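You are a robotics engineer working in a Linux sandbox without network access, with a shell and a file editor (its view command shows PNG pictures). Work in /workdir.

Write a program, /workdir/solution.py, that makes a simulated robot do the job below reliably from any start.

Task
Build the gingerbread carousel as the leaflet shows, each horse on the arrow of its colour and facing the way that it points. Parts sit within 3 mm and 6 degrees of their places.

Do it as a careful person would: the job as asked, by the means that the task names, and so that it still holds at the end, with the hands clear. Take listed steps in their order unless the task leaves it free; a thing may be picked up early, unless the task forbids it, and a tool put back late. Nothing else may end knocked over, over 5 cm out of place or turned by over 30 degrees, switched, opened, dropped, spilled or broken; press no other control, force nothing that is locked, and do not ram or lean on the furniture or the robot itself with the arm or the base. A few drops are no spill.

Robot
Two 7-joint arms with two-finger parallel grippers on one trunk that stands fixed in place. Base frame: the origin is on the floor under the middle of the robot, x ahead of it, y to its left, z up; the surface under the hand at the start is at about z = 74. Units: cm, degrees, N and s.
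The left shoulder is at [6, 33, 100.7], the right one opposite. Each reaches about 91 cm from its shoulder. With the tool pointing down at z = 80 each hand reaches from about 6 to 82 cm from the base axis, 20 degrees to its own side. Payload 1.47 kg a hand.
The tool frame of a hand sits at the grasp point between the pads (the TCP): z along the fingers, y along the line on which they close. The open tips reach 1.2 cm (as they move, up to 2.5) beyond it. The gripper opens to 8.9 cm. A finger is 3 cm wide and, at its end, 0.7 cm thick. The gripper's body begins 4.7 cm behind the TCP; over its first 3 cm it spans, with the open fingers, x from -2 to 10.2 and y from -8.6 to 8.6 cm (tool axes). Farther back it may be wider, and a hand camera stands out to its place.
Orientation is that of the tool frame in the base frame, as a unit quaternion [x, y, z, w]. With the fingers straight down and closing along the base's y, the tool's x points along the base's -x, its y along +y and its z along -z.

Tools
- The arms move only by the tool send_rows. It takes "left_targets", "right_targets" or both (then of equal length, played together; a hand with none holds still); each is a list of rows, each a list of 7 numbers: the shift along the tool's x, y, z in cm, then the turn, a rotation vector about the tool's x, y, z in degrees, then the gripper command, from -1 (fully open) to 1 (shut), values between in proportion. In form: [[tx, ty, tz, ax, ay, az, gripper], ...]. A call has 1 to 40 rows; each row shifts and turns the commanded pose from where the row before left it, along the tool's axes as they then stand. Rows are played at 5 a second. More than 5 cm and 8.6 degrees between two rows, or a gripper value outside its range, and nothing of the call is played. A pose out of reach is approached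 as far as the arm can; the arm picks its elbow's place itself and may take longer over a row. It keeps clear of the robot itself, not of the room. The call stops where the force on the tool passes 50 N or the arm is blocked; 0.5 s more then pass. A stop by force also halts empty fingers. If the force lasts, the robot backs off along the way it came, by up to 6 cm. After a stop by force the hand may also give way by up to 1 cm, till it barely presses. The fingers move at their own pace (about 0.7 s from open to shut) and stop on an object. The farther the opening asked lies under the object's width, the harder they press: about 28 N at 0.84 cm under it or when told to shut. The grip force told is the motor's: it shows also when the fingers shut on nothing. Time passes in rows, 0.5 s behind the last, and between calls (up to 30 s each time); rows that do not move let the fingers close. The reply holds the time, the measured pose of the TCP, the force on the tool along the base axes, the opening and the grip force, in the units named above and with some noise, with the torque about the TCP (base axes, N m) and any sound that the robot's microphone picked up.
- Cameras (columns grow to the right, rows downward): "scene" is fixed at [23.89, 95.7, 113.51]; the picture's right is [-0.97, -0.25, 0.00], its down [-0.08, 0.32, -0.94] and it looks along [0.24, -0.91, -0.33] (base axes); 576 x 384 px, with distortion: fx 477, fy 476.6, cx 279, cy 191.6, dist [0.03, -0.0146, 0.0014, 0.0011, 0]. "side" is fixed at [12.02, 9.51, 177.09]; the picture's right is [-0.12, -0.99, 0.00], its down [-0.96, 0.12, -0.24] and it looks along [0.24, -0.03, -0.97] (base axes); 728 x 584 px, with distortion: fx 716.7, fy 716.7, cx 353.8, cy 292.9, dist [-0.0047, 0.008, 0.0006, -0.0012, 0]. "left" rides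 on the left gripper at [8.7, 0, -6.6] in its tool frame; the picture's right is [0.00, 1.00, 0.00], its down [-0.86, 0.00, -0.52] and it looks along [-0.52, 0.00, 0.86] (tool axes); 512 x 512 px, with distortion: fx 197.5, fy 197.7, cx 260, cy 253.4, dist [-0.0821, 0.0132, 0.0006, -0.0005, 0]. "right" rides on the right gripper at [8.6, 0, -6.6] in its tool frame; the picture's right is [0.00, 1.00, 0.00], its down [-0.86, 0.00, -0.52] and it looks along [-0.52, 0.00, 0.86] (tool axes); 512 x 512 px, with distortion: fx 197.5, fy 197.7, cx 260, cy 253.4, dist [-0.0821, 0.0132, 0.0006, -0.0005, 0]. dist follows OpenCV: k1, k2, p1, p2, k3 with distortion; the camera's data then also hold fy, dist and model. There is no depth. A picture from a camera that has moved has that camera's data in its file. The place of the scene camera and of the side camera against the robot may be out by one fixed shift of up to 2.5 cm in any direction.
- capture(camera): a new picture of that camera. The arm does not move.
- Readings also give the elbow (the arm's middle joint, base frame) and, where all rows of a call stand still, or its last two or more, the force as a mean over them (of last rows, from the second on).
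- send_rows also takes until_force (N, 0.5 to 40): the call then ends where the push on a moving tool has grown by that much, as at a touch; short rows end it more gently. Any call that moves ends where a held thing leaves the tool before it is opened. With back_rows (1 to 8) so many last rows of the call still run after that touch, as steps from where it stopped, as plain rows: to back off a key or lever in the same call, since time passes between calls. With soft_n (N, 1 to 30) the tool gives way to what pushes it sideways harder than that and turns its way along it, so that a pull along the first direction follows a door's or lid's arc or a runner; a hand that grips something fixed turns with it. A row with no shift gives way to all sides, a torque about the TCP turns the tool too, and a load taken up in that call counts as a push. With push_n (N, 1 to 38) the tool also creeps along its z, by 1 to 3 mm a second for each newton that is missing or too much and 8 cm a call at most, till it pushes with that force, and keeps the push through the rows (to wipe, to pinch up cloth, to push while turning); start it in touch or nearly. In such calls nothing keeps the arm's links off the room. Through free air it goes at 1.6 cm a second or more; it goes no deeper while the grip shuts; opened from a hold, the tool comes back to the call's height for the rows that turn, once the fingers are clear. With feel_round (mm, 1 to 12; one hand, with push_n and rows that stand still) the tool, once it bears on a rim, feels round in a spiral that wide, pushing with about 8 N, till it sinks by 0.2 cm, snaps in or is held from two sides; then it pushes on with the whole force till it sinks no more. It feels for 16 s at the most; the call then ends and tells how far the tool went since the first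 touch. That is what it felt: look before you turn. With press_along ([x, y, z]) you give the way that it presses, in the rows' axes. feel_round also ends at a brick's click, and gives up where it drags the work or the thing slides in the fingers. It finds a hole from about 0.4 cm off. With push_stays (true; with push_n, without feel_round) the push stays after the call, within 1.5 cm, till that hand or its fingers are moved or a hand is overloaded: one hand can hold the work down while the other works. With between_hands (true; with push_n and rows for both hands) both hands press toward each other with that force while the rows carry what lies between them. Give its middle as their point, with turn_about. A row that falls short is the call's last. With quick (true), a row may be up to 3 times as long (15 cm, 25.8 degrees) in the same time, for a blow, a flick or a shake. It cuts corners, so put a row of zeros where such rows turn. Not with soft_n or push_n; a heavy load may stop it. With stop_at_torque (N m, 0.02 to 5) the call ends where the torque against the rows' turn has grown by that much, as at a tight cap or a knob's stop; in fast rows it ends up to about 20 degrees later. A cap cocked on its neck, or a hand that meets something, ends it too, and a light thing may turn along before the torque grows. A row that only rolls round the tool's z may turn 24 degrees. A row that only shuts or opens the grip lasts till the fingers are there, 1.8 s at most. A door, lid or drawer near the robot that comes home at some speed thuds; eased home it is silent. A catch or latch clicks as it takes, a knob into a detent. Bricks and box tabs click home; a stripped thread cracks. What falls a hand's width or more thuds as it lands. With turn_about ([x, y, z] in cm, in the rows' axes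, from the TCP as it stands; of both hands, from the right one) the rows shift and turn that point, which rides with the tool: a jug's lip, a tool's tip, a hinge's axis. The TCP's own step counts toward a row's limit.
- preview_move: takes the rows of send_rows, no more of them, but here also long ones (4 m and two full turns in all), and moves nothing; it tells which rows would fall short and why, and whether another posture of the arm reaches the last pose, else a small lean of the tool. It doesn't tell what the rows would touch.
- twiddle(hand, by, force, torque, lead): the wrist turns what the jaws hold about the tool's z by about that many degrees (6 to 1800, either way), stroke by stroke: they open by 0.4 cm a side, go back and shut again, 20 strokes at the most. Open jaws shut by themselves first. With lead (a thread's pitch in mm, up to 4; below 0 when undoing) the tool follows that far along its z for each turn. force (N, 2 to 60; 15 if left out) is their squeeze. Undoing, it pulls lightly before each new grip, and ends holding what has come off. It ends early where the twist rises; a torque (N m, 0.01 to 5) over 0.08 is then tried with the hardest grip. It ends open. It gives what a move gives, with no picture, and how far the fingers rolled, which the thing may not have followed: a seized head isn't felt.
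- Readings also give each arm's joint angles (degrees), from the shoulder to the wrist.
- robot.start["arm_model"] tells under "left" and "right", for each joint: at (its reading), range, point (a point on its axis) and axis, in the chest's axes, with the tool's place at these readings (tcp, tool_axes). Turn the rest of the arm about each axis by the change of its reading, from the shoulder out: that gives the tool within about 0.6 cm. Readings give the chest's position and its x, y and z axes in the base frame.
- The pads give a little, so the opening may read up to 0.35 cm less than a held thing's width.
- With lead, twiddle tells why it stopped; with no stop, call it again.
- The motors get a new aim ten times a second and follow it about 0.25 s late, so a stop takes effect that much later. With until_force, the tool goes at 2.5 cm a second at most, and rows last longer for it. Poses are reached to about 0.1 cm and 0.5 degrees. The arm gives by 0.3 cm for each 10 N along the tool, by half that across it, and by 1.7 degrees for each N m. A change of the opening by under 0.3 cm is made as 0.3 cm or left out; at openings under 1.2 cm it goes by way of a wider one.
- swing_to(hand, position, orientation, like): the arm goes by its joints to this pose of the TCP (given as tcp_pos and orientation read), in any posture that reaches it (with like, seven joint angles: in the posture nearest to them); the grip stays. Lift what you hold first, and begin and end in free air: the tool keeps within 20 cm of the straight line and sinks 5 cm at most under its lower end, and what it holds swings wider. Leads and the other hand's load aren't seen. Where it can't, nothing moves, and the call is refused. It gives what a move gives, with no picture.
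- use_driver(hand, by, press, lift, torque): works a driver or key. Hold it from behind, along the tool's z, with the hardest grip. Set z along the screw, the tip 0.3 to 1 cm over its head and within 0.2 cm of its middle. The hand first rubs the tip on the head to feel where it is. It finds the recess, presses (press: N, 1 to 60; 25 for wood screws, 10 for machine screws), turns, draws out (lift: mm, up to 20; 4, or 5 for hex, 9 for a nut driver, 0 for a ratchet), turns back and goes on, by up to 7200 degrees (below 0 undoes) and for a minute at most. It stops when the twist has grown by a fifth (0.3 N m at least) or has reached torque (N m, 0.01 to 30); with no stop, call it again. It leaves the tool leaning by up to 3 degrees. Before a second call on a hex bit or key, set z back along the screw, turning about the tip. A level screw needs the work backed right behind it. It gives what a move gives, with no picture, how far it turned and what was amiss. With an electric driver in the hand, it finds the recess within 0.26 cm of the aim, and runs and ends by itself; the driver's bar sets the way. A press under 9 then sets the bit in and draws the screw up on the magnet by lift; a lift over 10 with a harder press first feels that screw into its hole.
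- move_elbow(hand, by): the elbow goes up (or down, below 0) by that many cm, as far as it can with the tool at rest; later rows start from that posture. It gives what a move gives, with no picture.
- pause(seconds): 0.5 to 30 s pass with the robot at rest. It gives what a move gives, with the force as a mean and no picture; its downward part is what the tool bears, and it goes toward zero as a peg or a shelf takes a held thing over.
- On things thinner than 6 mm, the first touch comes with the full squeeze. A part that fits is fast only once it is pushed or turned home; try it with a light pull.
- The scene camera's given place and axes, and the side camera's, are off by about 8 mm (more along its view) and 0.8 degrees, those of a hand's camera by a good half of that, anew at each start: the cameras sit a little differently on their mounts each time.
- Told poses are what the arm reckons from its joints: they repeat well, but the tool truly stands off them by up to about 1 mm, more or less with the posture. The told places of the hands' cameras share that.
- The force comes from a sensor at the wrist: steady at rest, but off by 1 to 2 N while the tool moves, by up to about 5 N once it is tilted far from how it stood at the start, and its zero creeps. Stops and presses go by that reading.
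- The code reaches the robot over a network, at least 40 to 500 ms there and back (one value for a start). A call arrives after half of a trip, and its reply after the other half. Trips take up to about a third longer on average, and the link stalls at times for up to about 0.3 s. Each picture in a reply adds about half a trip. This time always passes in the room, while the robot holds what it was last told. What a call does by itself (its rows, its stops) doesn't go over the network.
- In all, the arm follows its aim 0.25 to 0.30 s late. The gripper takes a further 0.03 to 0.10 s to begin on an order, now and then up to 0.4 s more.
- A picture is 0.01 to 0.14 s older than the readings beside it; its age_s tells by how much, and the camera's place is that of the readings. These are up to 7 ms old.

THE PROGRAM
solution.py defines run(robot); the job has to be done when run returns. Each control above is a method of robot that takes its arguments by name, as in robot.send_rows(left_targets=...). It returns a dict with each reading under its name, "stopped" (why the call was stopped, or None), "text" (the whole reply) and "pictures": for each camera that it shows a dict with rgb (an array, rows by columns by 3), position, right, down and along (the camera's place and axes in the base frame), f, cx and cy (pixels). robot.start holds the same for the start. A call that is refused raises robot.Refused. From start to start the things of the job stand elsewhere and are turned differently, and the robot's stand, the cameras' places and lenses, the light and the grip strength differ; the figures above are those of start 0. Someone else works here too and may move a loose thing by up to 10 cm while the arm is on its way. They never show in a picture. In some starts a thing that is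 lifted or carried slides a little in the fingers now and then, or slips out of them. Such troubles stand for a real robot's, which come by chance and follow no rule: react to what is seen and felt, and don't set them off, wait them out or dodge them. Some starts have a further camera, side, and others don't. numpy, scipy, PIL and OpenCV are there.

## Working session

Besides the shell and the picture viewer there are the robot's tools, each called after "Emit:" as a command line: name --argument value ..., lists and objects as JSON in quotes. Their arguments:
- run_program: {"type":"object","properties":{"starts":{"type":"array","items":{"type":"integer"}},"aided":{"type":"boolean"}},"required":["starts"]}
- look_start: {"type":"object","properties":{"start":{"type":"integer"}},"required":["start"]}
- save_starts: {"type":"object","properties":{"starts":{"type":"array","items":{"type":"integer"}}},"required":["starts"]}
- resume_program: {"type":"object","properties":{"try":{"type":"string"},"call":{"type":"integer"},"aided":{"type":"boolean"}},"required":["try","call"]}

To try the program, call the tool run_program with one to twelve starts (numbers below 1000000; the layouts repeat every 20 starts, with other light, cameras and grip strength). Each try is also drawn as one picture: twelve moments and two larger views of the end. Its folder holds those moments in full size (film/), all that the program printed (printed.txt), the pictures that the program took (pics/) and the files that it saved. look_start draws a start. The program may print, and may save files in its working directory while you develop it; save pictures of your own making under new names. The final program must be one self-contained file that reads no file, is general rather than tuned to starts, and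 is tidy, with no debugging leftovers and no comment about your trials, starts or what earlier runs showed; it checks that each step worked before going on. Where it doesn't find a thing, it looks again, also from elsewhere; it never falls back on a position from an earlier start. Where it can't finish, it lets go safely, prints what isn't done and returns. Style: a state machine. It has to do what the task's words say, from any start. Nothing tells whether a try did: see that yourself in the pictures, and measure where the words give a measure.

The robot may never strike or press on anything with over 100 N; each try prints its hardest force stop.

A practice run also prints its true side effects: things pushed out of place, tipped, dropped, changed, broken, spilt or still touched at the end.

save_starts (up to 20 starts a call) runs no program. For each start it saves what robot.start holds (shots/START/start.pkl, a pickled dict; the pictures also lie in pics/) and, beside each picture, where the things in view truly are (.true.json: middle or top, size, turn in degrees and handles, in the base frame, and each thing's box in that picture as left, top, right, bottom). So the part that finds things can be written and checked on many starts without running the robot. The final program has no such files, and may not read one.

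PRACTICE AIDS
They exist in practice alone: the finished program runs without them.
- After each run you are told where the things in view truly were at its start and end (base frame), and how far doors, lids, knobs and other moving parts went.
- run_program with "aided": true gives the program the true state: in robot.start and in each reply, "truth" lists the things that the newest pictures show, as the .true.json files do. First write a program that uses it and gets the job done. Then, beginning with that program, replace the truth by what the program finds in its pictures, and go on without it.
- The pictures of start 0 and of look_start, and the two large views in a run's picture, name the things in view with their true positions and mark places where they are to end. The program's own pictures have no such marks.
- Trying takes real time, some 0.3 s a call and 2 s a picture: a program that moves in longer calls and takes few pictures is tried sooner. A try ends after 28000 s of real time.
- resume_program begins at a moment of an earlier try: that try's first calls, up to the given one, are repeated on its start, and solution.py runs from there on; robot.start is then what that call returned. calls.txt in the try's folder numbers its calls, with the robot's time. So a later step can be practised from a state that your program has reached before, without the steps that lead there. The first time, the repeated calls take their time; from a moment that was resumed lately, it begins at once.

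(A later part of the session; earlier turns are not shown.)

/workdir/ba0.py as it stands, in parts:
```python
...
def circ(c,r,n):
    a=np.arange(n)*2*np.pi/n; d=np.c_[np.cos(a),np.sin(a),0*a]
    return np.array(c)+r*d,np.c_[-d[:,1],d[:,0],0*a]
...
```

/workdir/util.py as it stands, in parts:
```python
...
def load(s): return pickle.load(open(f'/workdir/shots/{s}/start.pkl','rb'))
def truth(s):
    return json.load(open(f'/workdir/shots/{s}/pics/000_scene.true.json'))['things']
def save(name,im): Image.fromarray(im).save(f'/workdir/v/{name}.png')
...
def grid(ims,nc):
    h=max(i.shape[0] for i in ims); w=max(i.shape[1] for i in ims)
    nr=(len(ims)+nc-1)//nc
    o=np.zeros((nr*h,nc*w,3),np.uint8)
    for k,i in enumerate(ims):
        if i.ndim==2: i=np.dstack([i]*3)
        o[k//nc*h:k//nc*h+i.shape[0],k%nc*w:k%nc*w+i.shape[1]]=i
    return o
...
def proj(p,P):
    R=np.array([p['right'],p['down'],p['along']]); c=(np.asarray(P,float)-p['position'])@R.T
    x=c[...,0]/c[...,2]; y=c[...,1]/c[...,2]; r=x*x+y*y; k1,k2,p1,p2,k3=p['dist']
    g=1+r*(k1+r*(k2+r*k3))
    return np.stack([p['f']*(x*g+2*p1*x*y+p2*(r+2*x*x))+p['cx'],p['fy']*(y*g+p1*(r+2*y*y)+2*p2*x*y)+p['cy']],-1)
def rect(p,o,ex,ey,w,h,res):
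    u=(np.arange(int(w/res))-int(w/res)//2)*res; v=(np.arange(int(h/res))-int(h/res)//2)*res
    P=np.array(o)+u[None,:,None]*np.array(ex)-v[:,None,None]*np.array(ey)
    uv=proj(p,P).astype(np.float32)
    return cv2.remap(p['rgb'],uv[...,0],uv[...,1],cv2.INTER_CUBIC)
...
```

View /workdir/start0/pics/000_side.png

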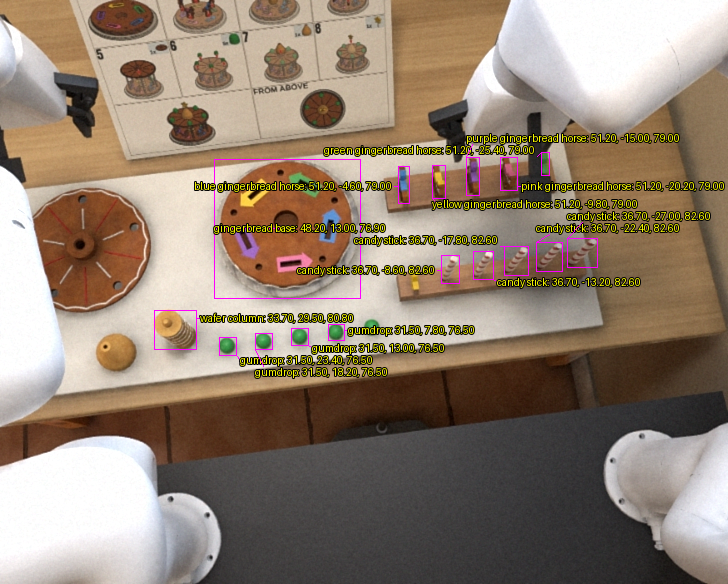

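View /workdir/start0/pics/000_scene.png

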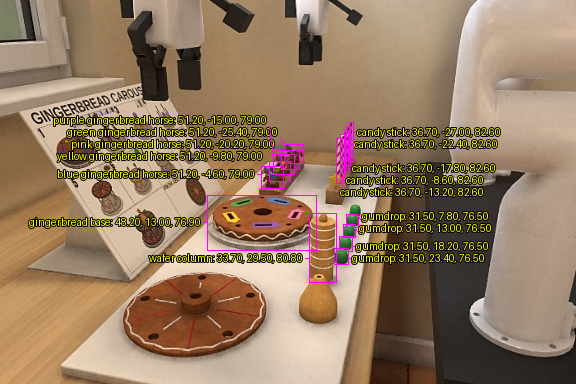

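```bash
cd /workdir && python -c "
from util import *
ims=[]
for s in (0,3,7):
    d=load(s)
    ims+= [d['pictures']['left']['rgb'],d['pictures']['right']['rgb']]
save('a',grid([ims[0],ims[2],ims[4],ims[1],ims[3],ims[5]],3))
for s in range(20):
    d=load(s); t=truth(s)
    print(s,list(d['pictures']),d['left_tcp_pos'],d['right_tcp_pos'],d['left_elbow'],d['right_elbow'],[x for x in t if 'base' in x['name']][0].get('middle'))
print(truth(0)[:2])
for r in ('002_start0','003_start0','004_start0','005_start0','005_start1'):
    L=pickle.load(open(f'runs/{r}/log.pkl','rb')); print(r,[(i,p['cam'][0],p['tag']) for i,p in enumerate(L)])
"
```

```text
0 ['scene', 'right', 'left', 'side'] [52.62, 37.25, 105.29] [44.54, -12.55, 105.43] [11.0, 27.81, 129.61] [7.4, -33.58, 130.4] None
1 ['scene', 'right', 'left', 'side'] [42.93, 17.12, 104.04] [40.12, -23.14, 105.28] [4.59, 35.8, 130.3] [2.2, -42.7, 128.6] None
2 ['scene', 'right', 'left', 'side'] [35.55, 29.59, 110.92] [38.86, -4.81, 105.24] [1.99, 52.12, 123.1] [6.29, -32.42, 130.51] None
3 ['scene', 'right', 'left', 'side'] [45.69, 40.06, 101.27] [38.84, -5.23, 107.27] [5.21, 27.2, 129.9] [6.0, -32.49, 130.48] None
4 ['scene', 'right', 'left', 'side'] [35.8, 16.0, 110.3] [36.11, -15.13, 108.98] [3.09, 42.39, 128.81] [2.88, -41.6, 129.0] None
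5 ['scene', 'right', 'left', 'side'] [30.46, 64.76, 103.17] [45.44, -8.76, 104.4] [2.4, 32.59, 130.19] [9.0, -31.02, 130.29] None
6 ['scene', 'right', 'left', 'side'] [40.22, 22.88, 105.42] [37.98, -9.56, 107.13] [7.6, 49.88, 125.09] [4.49, -36.08, 130.29] None
7 ['scene', 'right', 'left', 'side'] [46.49, 26.15, 100.11] [43.62, -15.47, 102.05] [9.5, 47.29, 126.61] [9.21, -40.6, 129.3] None
8 ['scene', 'right', 'left', 'side'] [41.27, 20.89, 104.18] [35.2, -17.12, 110.08] [2.1, 37.91, 129.8] [2.9, -44.12, 128.08] None
9 ['scene', 'right', 'left', 'side'] [37.04, 12.6, 108.68] [47.94, -25.73, 100.84] [4.38, 39.79, 129.6] [8.1, -40.59, 129.4] None
10 ['scene', 'right', 'left', 'side'] [37.08, 12.55, 108.24] [34.86, -17.75, 110.86] [4.41, 39.89, 129.59] [2.1, -43.89, 128.09] None
11 ['scene', 'right', 'left', 'side'] [37.77, 26.76, 108.28] [46.24, -1.79, 109.04] [3.89, 51.01, 124.29] [13.1, -28.29, 129.21] None
12 ['scene', 'right', 'left', 'side'] [43.15, 25.93, 101.25] [38.07, -9.17, 106.13] [3.91, 42.41, 128.9] [4.42, -35.59, 130.3] None
13 ['scene', 'right', 'left', 'side'] [38.54, 25.59, 105.39] [45.97, -5.23, 101.45] [0.21, 44.2, 127.69] [11.09, -29.61, 129.78] None
14 ['scene', 'right', 'left', 'side'] [38.26, 25.95, 110.63] [44.97, -10.94, 103.57] [7.41, 52.31, 123.3] [7.92, -32.0, 130.4] None
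15 ['scene', 'right', 'left', 'side'] [37.3, 27.41, 110.86] [38.98, -3.73, 106.32] [3.4, 50.41, 124.7] [6.89, -31.9, 130.41] None
16 ['scene', 'right', 'left', 'side'] [44.01, 27.07, 100.1] [42.38, -18.65, 105.82] [4.0, 41.2, 129.18] [8.41, -44.38, 128.1] None
17 ['scene', 'right', 'left', 'side'] [46.44, 22.39, 100.16] [41.33, -20.92, 103.76] [8.79, 41.91, 129.02] [7.41, -46.9, 127.02] None
18 ['scene', 'right', 'left', 'side'] [36.83, 28.03, 108.4] [46.08, -4.63, 101.89] [-1.6, 45.2, 126.71] [11.4, -29.3, 129.69] None
19 ['scene', 'right', 'left', 'side'] [45.62, 7.79, 100.26] [37.65, -26.92, 109.24] [9.91, 30.51, 130.1] [4.11, -51.09, 124.32] None
[{'name': 'gingerbread base', 'centre': [48.2, 13.0, 76.9], 'size': [21.6, 21.6, 3.0], 'yaw': -90.0, 'tilt': 0, 'foot_top_z': [75.4, 78.4], 'box': [207, 195, 316, 250]}, {'name': 'pink gingerbread horse', 'centre': [51.2, -20.2, 79.0], 'size': [5.0, 0.9, 6.0], 'yaw': 180.0, 'tilt': 0, 'foot_top_z': [76.0, 82.0], 'box': [281, 150, 299, 169]}]
002_start0 [(0, 'r', 'leaf'), (1, 'r', 'leaf'), (2, 'r', 'leaf'), (3, 'r', 'leaf'), (4, 'r', 'leaf'), (5, 'r', 'leaf'), (6, 'r', 'leaf'), (7, 'r', 'part'), (8, 'r', 'part'), (9, 'r', 'part'), (10, 'r', 'part'), (11, 'r', 'part'), (12, 'r', 'part'), (13, 'l', 'part'), (14, 'l', 'part'), (15, 'l', 'part'), (16, 'l', 'part'), (17, 'l', 'part'), (18, 'l', 'part'), (19, 'l', 'part'), (20, 'l', 'part')]
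003_start0 [(0, 'r', 'baseR'), (1, 'r', 'baseR'), (2, 'r', 'baseR'), (3, 'r', 'baseR'), (4, 'r', 'baseR'), (5, 'r', 'baseR'), (6, 'r', 'baseR'), (7, 'r', 'baseR'), (8, 'l', 'baseL'), (9, 'l', 'baseL'), (10, 'l', 'baseL'), (11, 'l', 'baseL'), (12, 'l', 'baseL'), (13, 'l', 'baseL'), (14, 'l', 'baseL'), (15, 'l', 'roof'), (16, 'l', 'roof'), (17, 'l', 'roof'), (18, 'l', 'roof'), (19, 'l', 'cone'), (20, 'l', 'cone'), (21, 'l', 'col'), (22, 'r', 'horse hover'), (23, 'r', 'horse open'), (24, 'r', 'horse shut'), (25, 'r', 'horse held'), (26, 'l', 'horse'), (27, 'r', 'horse held'), (28, 'l', 'horse'), (29, 'l', 'horse'), (30, 'r', 'horse over rack'), (31, 'r', 'stick hover'), (32, 'r', 'stick open'), (33, 'l', 'stick'), (34, 'r', 'stick held'), (35, 'l', 'stick end'), (36, 'r', 'stick over rack'), (37, 'r', 'star')]
004_start0 [(0, 'r', 'horse shut'), (1, 'r', 'horse held'), (2, 'r', 'horse held'), (3, 'l', 'horse side'), (4, 'l', 'horse'), (5, 'l', 'horse'), (6, 'r', 'horse over rack'), (7, 'r', 'horse squeezed'), (8, 'r', 'star'), (9, 'r', 'star'), (10, 'r', 'star held'), (11, 'l', 'star side'), (12, 'l', 'gum hover'), (13, 'l', 'gum open'), (14, 'l', 'gum held'), (15, 'l', 'gum held'), (16, 'r', 'gum side'), (17, 'r', 'gum under'), (18, 'l', 'cone hover'), (19, 'l', 'cone open'), (20, 'l', 'cone held'), (21, 'l', 'cone held'), (22, 'r', 'cone side'), (23, 'r', 'cone under'), (24, 'l', 'col hover'), (25, 'l', 'col open'), (26, 'l', 'col held'), (27, 'l', 'col held'), (28, 'r', 'col side'), (29, 'r', 'col under'), (30, 'l', 'roof hover'), (31, 'l', 'roof open'), (32, 'l', 'roof held'), (33, 'l', 'roof held'), (34, 'r', 'roof side'), (35, 'r', 'roof under')]
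005_start0 [(0, 'l', 'stick side'), (1, 'r', 'star'), (2, 'r', 'star'), (3, 'r', 'star held'), (4, 'l', 'star side'), (5, 'l', 'cone hover'), (6, 'l', 'cone open'), (7, 'l', 'cone held'), (8, 'l', 'cone held'), (9, 'r', 'cone side'), (10, 'r', 'cone under'), (11, 'l', 'cone after'), (12, 'l', 'gum hover'), (13, 'l', 'gum open'), (14, 'l', 'gum after'), (15, 'l', 'col hover'), (16, 'l', 'col open'), (17, 'l', 'col after'), (18, 'l', 'roof hover'), (19, 'l', 'roof open'), (20, 'l', 'roof after')]
005_start1 [(0, 'r', 'horse held'), (1, 'r', 'horse held'), (2, 'l', 'horse side'), (3, 'l', 'horse edge'), (4, 'r', 'horse over rack'), (5, 'l', 'stick side'), (6, 'r', 'star'), (7, 'r', 'star'), (8, 'r', 'star held'), (9, 'l', 'star side'), (10, 'l', 'cone hover'), (11, 'l', 'cone open'), (12, 'l', 'cone after'), (13, 'l', 'gum hover'), (14, 'l', 'gum open'), (15, 'l', 'gum after'), (16, 'l', 'col hover'), (17, 'l', 'col open'), (18, 'l', 'col after'), (19, 'l', 'roof hover'), (20, 'l', 'roof open'), (21, 'l', 'roof after')]
```

View /workdir/v/a.png

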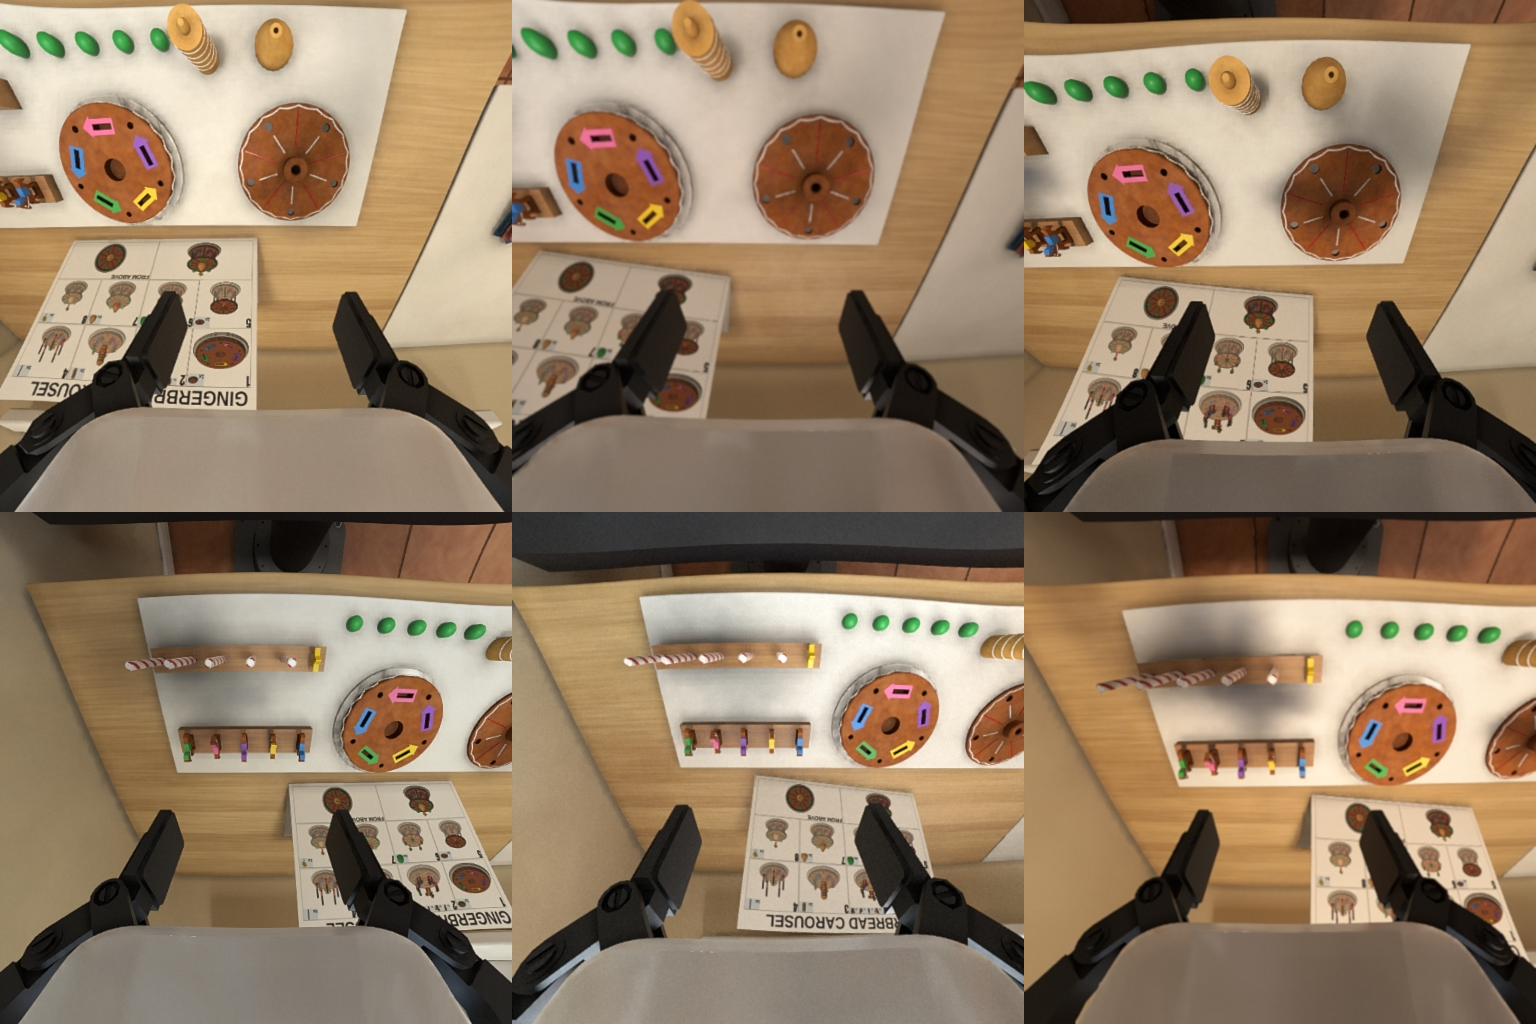

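```bash
cd /workdir && python -c "
from util import *
L3=pickle.load(open('runs/003_start0/log.pkl','rb'));L4=pickle.load(open('runs/004_start0/log.pkl','rb'));L5=pickle.load(open('runs/005_start0/log.pkl','rb'))
save('b',grid([p['rgb'] for p in (L3[22],L3[23],L3[27],L3[31],L3[32],L3[34])],3))
save('c',grid([p['rgb'] for p in (L4[12],L4[15],L5[5],L5[8],L4[24],L4[27],L4[30],L4[33],L5[3])],3))
"
```

```text
(no output)
```

View /workdir/v/b.png

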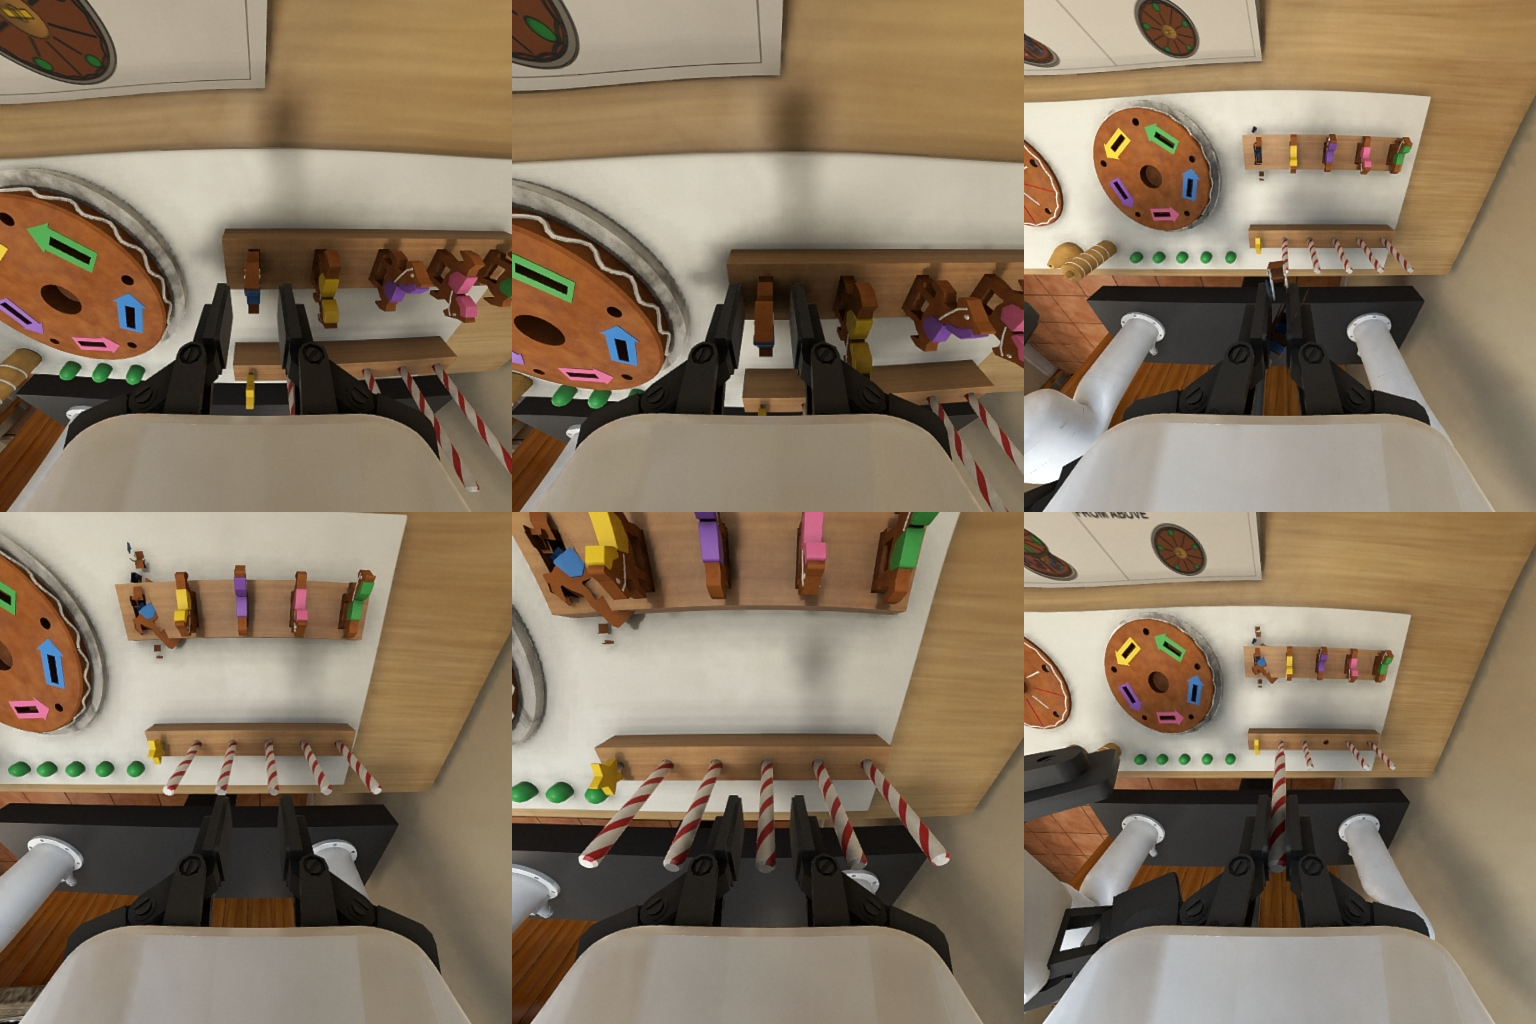

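View /workdir/v/c.png

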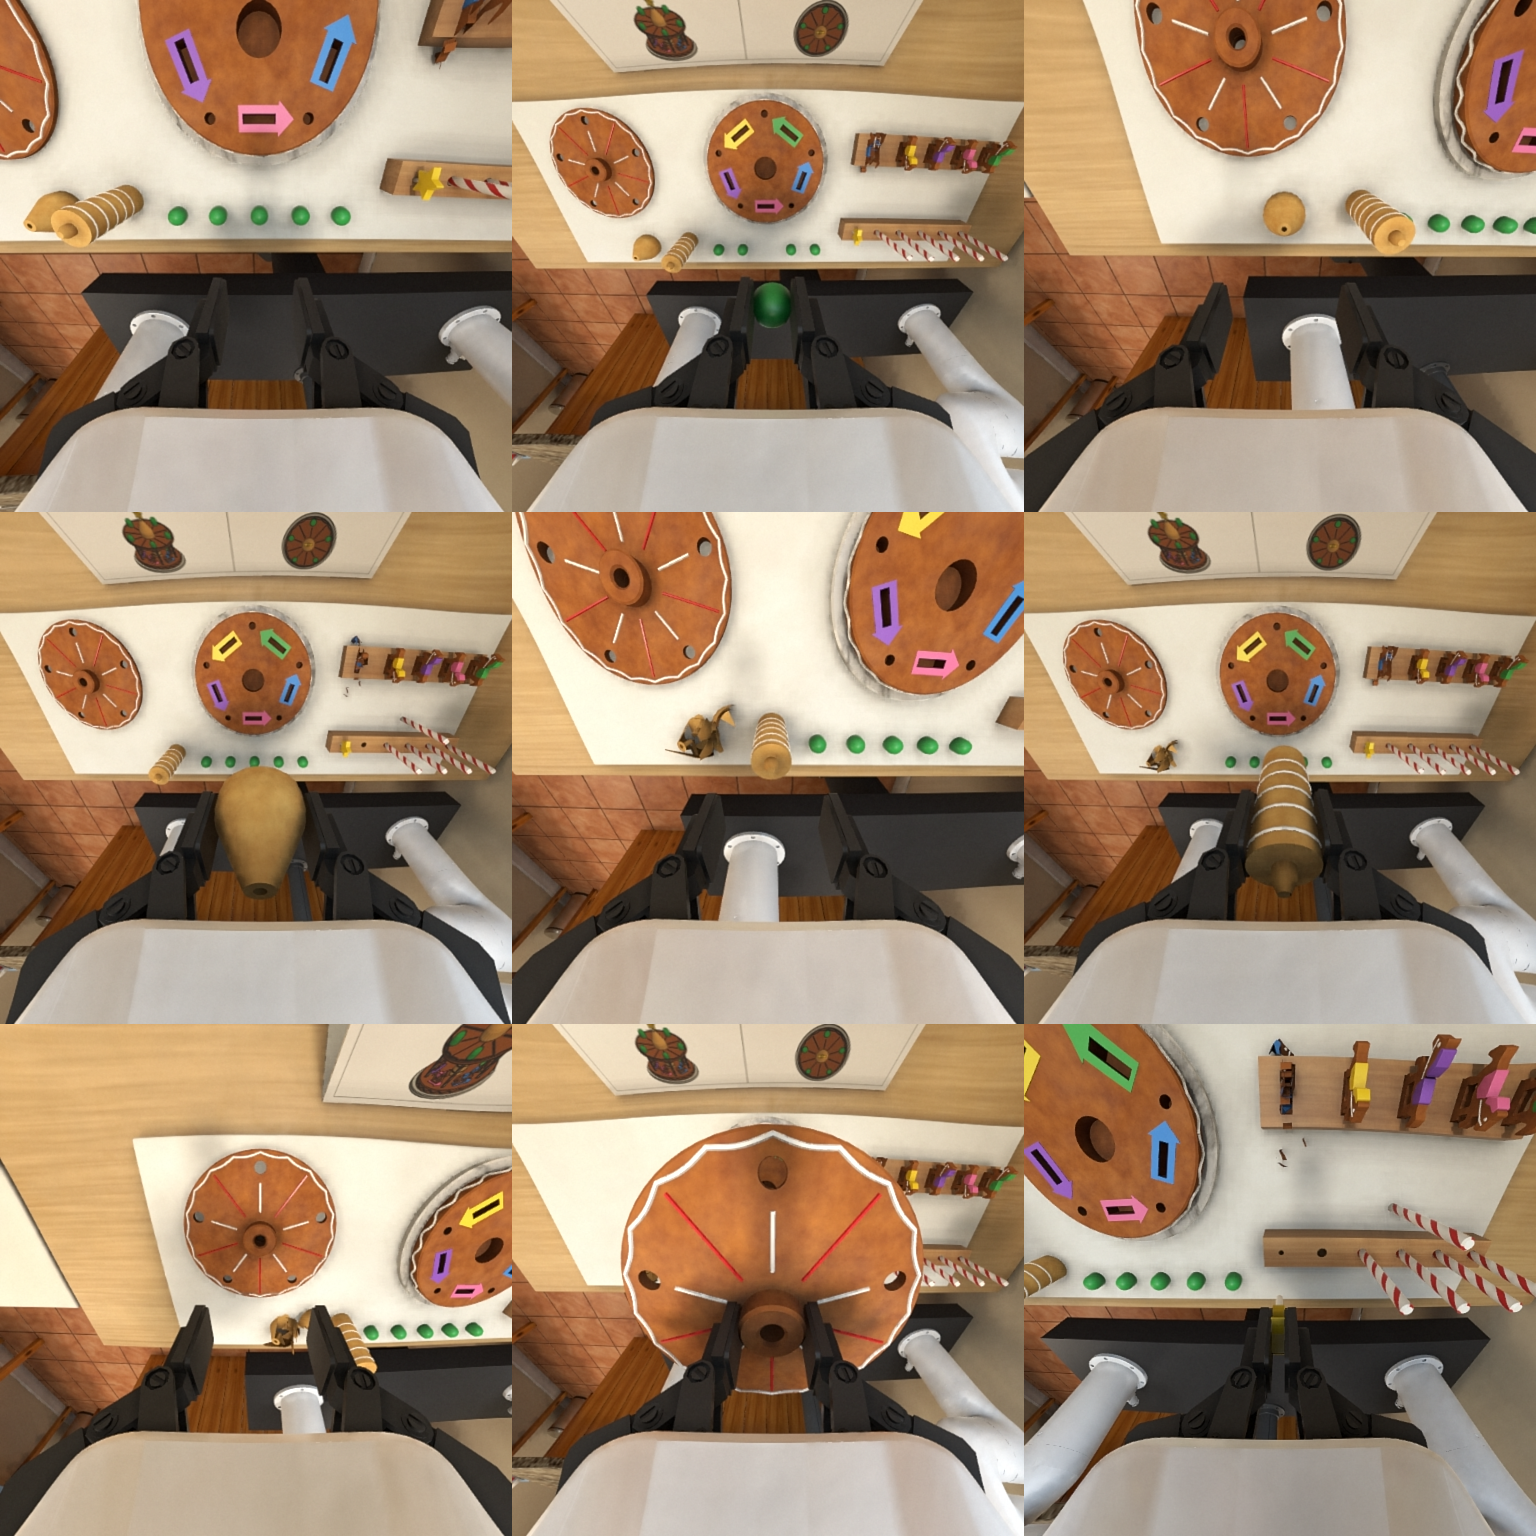

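```bash
cd /workdir && python -c "
from util import *
L=pickle.load(open('runs/005_start1/log.pkl','rb'));L4=pickle.load(open('runs/004_start0/log.pkl','rb'));L2=pickle.load(open('runs/002_start0/log.pkl','rb'))
save('b',grid([p['rgb'] for p in (L[0],L[2],L[3],L2[10],L2[11],L2[12])],3))
for s in range(20):
    d=load(s);p=d['pictures']['scene']; t=truth(s); print(s,np.array(p['position'])-t[0]['centre'],np.array(p['along']),round(p['f']),p['rgb'].shape,t[0]['centre'],t[0]['yaw'])
"
```

```text
0 [-24.31  82.7   36.61] [ 0.24 -0.91 -0.33] 477 (384, 576, 3) [48.2, 13.0, 76.9] -90.0
1 [-45.55 106.7   61.68] [ 0.35 -0.83 -0.43] 523 (384, 576, 3) [48.6, 1.4, 76.9] -90.0
2 [-34.71  78.98  40.59] [ 0.34 -0.86 -0.38] 474 (384, 576, 3) [48.6, 12.7, 76.9] -90.0
3 [-16.28  83.05  33.74] [ 0.15 -0.93 -0.33] 515 (384, 576, 3) [43.3, 17.2, 76.9] -91.0
4 [-42.15  74.91  45.45] [ 0.32 -0.84 -0.44] 463 (384, 576, 3) [53.7, 2.9, 76.9] -90.0
5 [-47.07  87.85  45.  ] [ 0.41 -0.84 -0.36] 523 (384, 576, 3) [48.5, 10.4, 76.9] -91.0
6 [-21.05  81.84  40.7 ] [ 0.13 -0.91 -0.39] 455 (384, 576, 3) [48.5, 7.9, 76.9] -90.0
7 [-30.24  80.26  38.36] [ 0.34 -0.87 -0.35] 472 (384, 576, 3) [48.1, 4.8, 76.9] -89.0
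8 [-26.84  80.11  42.79] [ 0.3  -0.86 -0.41] 460 (384, 576, 3) [43.4, 2.8, 76.9] -91.0
9 [-27.78  82.57  31.34] [ 0.31 -0.91 -0.28] 523 (384, 576, 3) [41.8, 1.8, 76.9] -90.0
10 [-34.76 115.49  42.44] [ 0.28 -0.92 -0.27] 523 (384, 576, 3) [47.3, 4.0, 76.9] -90.0
11 [-30.93  76.9   47.56] [ 0.32 -0.81 -0.5 ] 504 (384, 576, 3) [42.8, 14.6, 76.9] -90.0
12 [-27.72  80.72  40.41] [ 0.26 -0.89 -0.38] 465 (384, 576, 3) [43.4, 7.9, 76.9] -90.0
13 [-34.42  81.98  29.11] [ 0.34 -0.91 -0.24] 523 (384, 576, 3) [43.1, 11.7, 76.9] -90.0
14 [-16.69  83.55  32.42] [ 0.15 -0.94 -0.31] 523 (384, 576, 3) [42.8, 7.7, 76.9] -90.0
15 [-37.45  80.61  35.47] [ 0.39 -0.87 -0.3 ] 508 (384, 576, 3) [43.1, 13.9, 76.9] -89.0
16 [-39.74  76.5   44.51] [ 0.39 -0.82 -0.42] 474 (384, 576, 3) [42.7, 6.1, 76.9] -89.0
17 [-30.78  76.69  50.19] [ 0.32 -0.81 -0.5 ] 450 (384, 576, 3) [43.5, 3.7, 76.9] -90.0
18 [-50.16 112.    39.68] [ 0.37 -0.89 -0.25] 523 (384, 576, 3) [43.2, 12.4, 76.9] -91.0
19 [-30.81  81.95  32.21] [ 0.35 -0.9  -0.27] 507 (384, 576, 3) [43.4, -7.1, 76.9] -90.0
```

View /workdir/v/b.png

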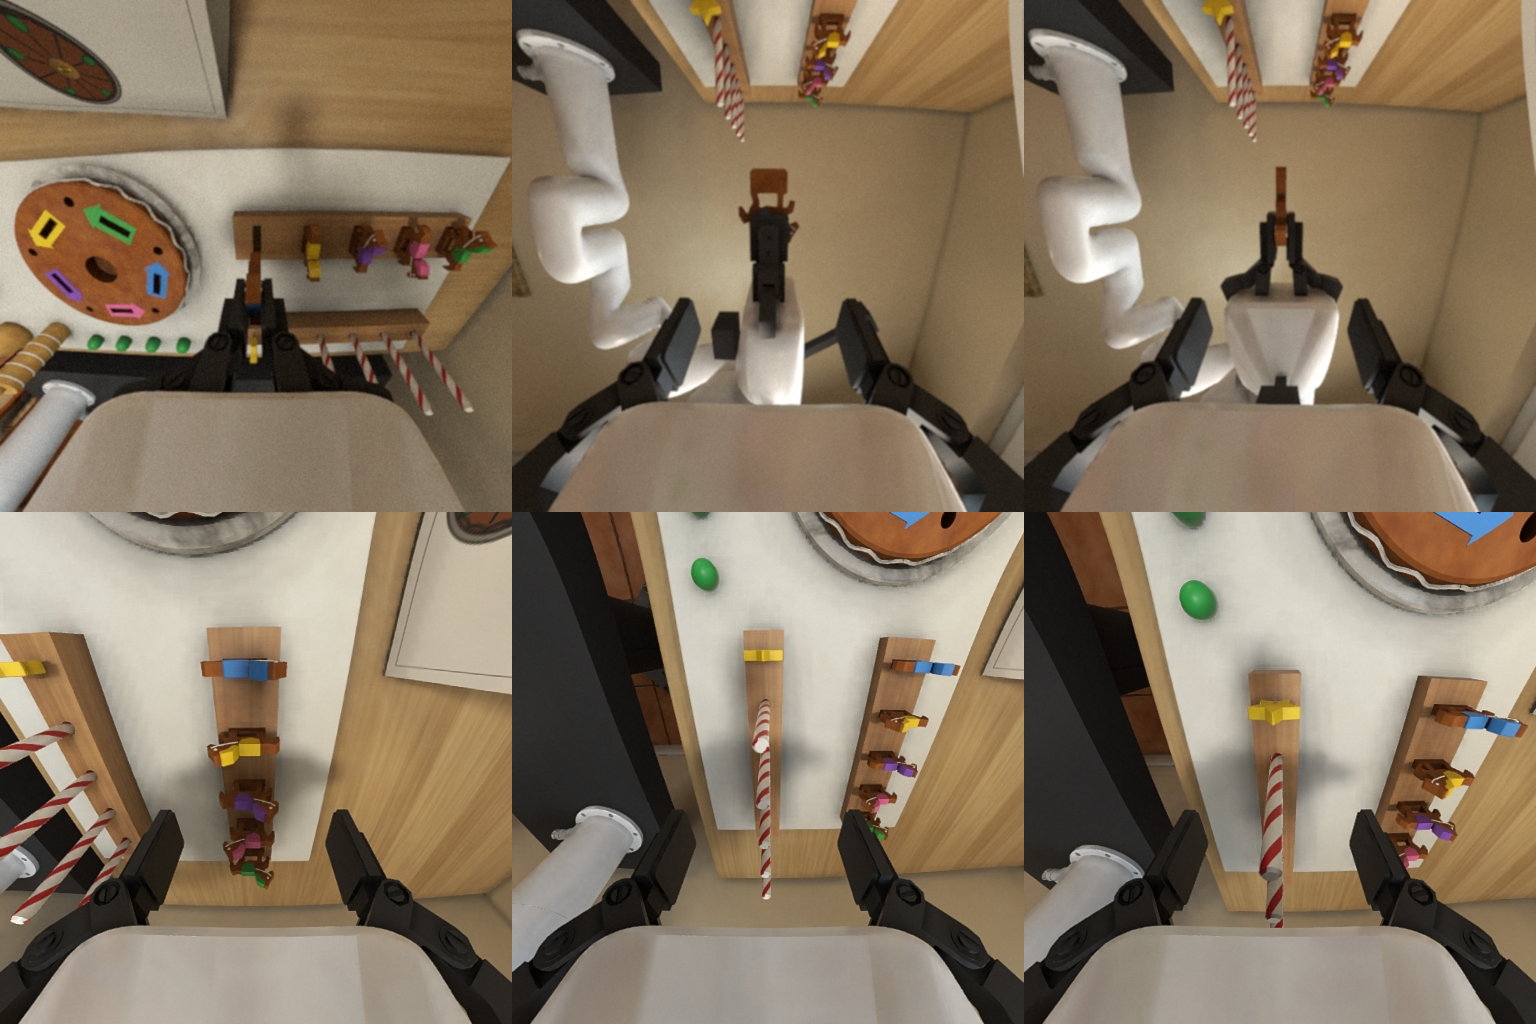

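```bash
cd /workdir && python -c "
from util import *
ims=[]
for s in range(20):
    d=load(s); c=truth(s)[0]['centre']
    ims.append(rect(d['pictures']['right'],[c[0]-5,c[1]-12,78.4],[0,-1,0],[1,0,0],64,36,0.16))
save('b',grid(ims,4))
ims=[]
for s in range(20):
    d=load(s); c=truth(s)[0]['centre']
    ims.append(rect(d['pictures']['left'],[c[0]-5,c[1]+12,78.4],[0,-1,0],[1,0,0],64,36,0.16))
save('c',grid(ims,4))
"
```

```text
(no output)
```

View /workdir/v/b.png

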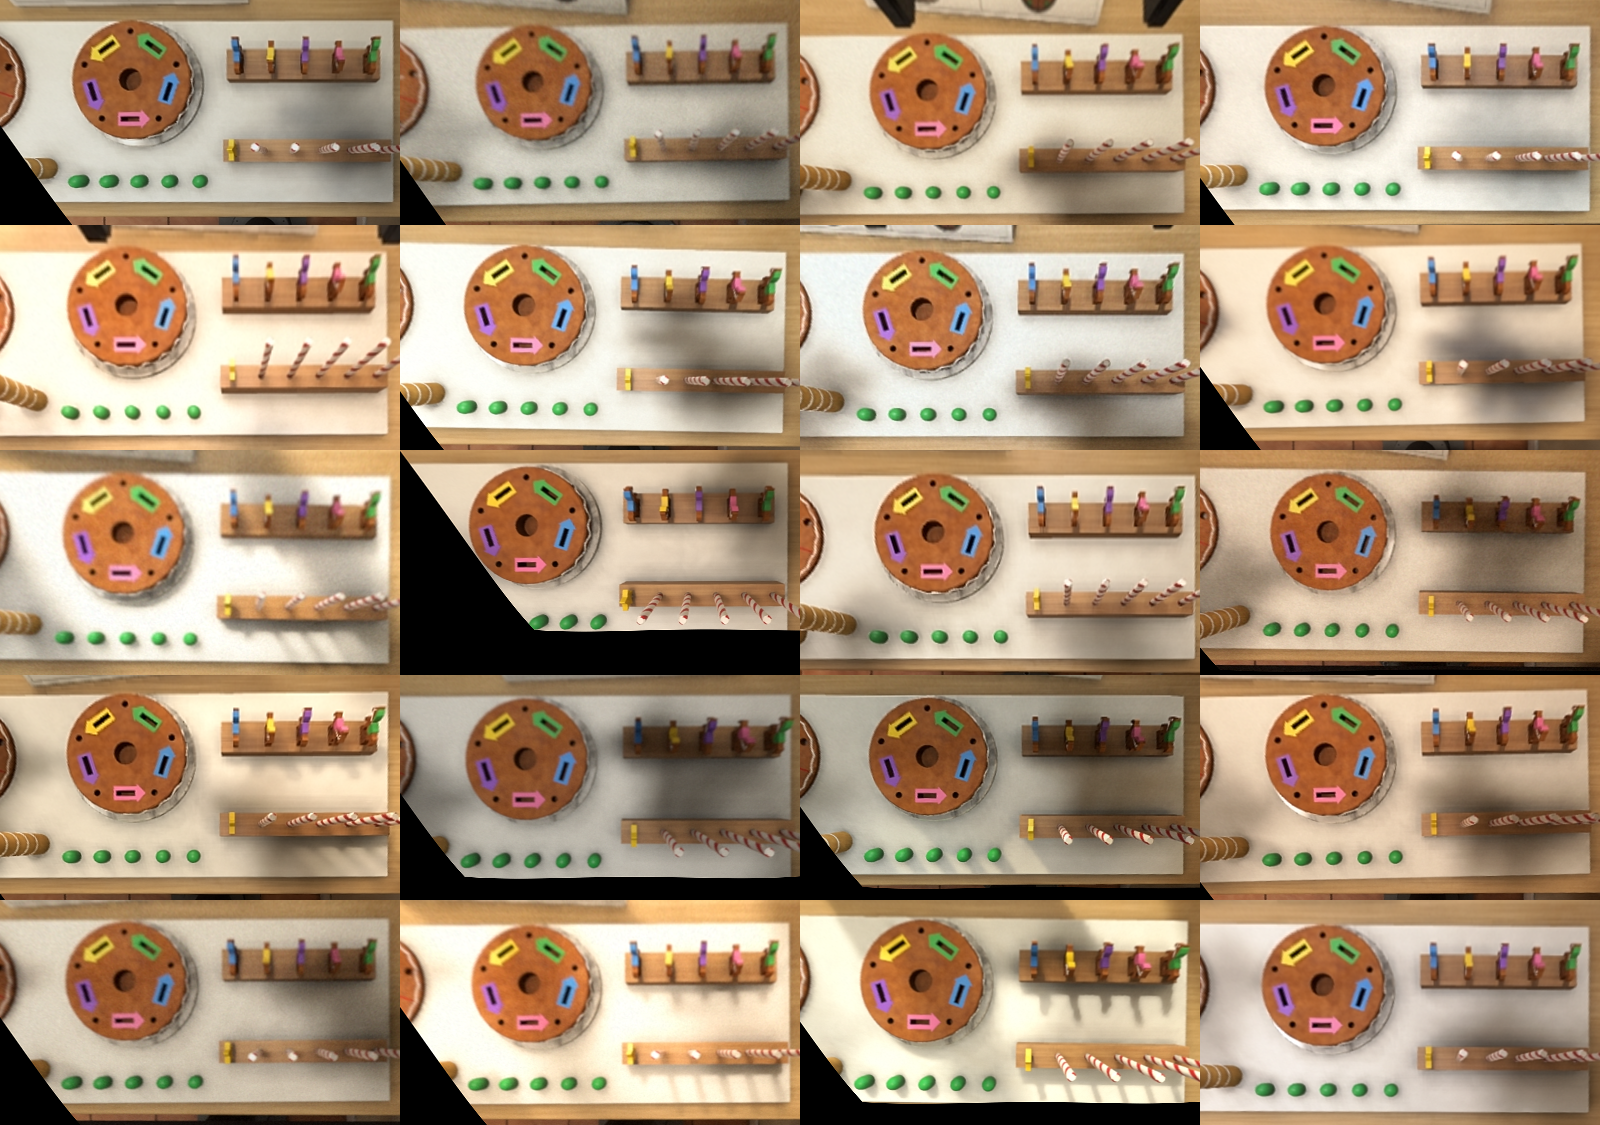

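View /workdir/v/c.png

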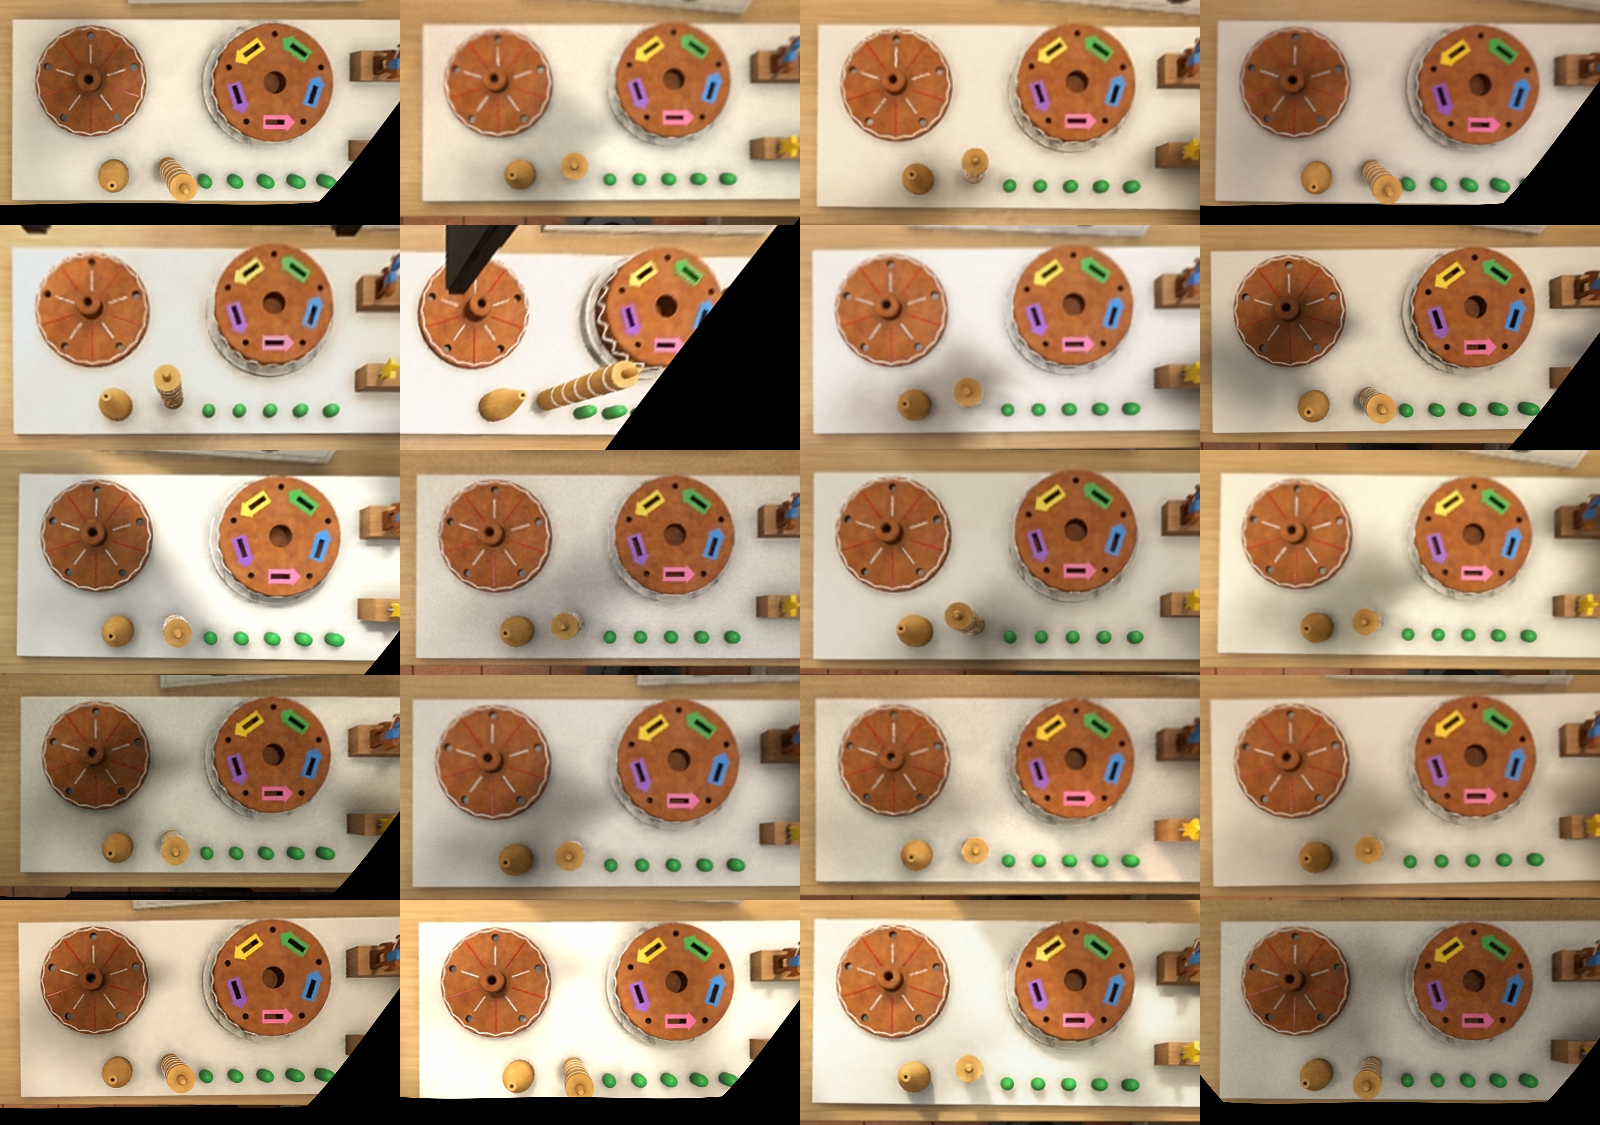

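```bash
cd /workdir && cat > t.py <<'E'
from ba0 import *
import collections
S=collections.defaultdict(list)
for s in range(20):
  d=load(s); c=truth(s)[0]['centre']
  for cam in('left','right'):
    p=d['pictures'][cam]
    im=rect(p,[c[0],c[1],78.4],[1,0,0],[0,1,0],22,22,0.05).astype(float).sum(2)
    if (im==0).mean()>.01: continue
    T=np.zeros((360,360),np.float32); cv2.circle(T,(180,180),36,1,-1)
    for k in range(5): cv2.circle(T,(int(180+154*np.cos(k*1.2566)),int(180-154*np.sin(k*1.2566))),10,4,-1)
    r=cv2.matchTemplate(-np.log(im+20).astype(np.float32),T,cv2.TM_CCOEFF); v,u=np.unravel_index(r.argmax(),r.shape)
    o=np.array([c[0]+(u-40)*.05,c[1]-(v-40)*.05,78.4])
    def col(P):
        uv=proj(p,o+np.array(P)).astype(np.float32).reshape(1,-1,2); return np.median(cv2.remap(p['rgb'],uv[...,0],uv[...,1],1)[0],0)
    for k,n in enumerate('yellow purple pink blue green'.split()):
        S[n].append(col(Rot.from_euler('z',36+72*k,degrees=True).apply([[6.4,2.2,0],[6.7,2.1,0],[6.1,2.1,0]])))
    S['brown'].append(col(circ([0,0,0],3.5,12)[0])); S['hole'].append(col(circ([0,0,0],7.8,5)[0]))
    S['board'].append(col([[-13,0,-3],[-12,6,-3],[-12,-6,-3],[-6,13,-3],[-6,-13,-3]]))
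    S['gum'].append(col([[-16.7,0,-1.8],[-16.7,5.2,-1.8],[-16.7,-5.2,-1.8]]))
    if cam=='left':
        S['cone'].append(col(circ([-16,26,-1],1.5,12)[0]));S['col'].append(col(circ([-14.5,16.5,6],1,12)[0]));S['roof'].append(col(circ([0,30,-2],5,12)[0]));S['table'].append(col([[13,30,-4],[13,35,-4],[13,40,-4]]))
    else:
        S['rack'].append(col([[3,-20.2,-.5],[3,-25.4,-.5],[-11.5,-19.3,0]])); S['star'].append(col([[-11.5,-17,2]]))
for n,v in S.items():
    h=cv2.cvtColor(np.float32(v)[None]/255,cv2.COLOR_RGB2HSV)[0]; h[:,0]=(h[:,0]+10)%360-10
    print(n,len(v),np.median(v,0),'H',np.percentile(h[:,0],[0,10,50,90,100]),'S',np.percentile(h[:,1],[0,10,50,90,100]),'V',np.percentile(h[:,2],[0,50,100]))
E
python t.py
```

```text
yellow 38 [249.5 219.   77.5] H [43.96 45.46 49.26 56.48 60.  ] S [0.44 0.5  0.68 0.8  0.81] V [0.73 0.98 1.  ]
purple 38 [169.5 107.  189. ] H [274.95 276.32 282.59 290.46 295.59] S [0.37 0.4  0.44 0.48 0.51] V [0.52 0.74 0.89]
pink 38 [243.5 128.  157.5] H [-10.   334.43 343.48 346.86 349.73] S [0.3  0.35 0.46 0.52 0.53] V [0.7  0.95 1.  ]
blue 38 [ 89.  147.5 202. ] H [206.4  207.8  209.22 210.75 212.46] S [0.4  0.52 0.56 0.61 0.65] V [0.52 0.79 0.99]
green 38 [ 94.  176.   84.5] H [103.75 108.77 114.55 120.19 121.86] S [0.42 0.47 0.51 0.54 0.56] V [0.47 0.69 0.86]
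brown 38 [168.5   92.75  47.75] H [21.74 22.48 23.4  24.23 24.71] S [0.66 0.68 0.71 0.74 0.74] V [0.45 0.66 0.86]
hole 38 [40.5 10.   0. ] H [ 0.    3.16 13.44 22.28 24.55] S [0.83 0.95 1.   1.   1.  ] V [0.08 0.16 0.39]
board 38 [232.5 224.5 202. ] H [28.42 32.86 39.15 55.44 70.  ] S [0.02 0.05 0.13 0.2  0.23] V [0.65 0.91 1.  ]
gum 38 [ 78.5 168.5  83. ] H [115.5  117.85 123.45 128.88 130.34] S [0.45 0.47 0.54 0.6  0.61] V [0.5  0.66 0.87]
cone 19 [132.   95.5  47. ] H [30.71 31.24 32.64 35.23 40.  ] S [0.59 0.62 0.66 0.69 0.73] V [0.39 0.52 0.98]
col 19 [183. 136.  69.] H [31.36 32.16 33.8  35.35 36.48] S [0.57 0.59 0.63 0.65 0.67] V [0.57 0.72 0.89]
roof 19 [155.   86.5  45. ] H [20.62 21.36 22.74 24.16 24.69] S [0.68 0.69 0.71 0.73 0.75] V [0.39 0.61 0.77]
table 19 [175. 140.  96.] H [30.79 31.85 33.51 34.75 37.5 ] S [0.32 0.42 0.48 0.51 0.52] V [0.56 0.69 0.98]
rack 19 [169. 121.  83.] H [25.41 26.49 28.42 29.75 30.68] S [0.38 0.45 0.51 0.6  0.65] V [0.26 0.66 0.92]
star 19 [182. 143.  44.] H [34.29 36.92 43.   50.93 53.47] S [0.49 0.61 0.75 0.89 0.93] V [0.42 0.71 1.  ]
```

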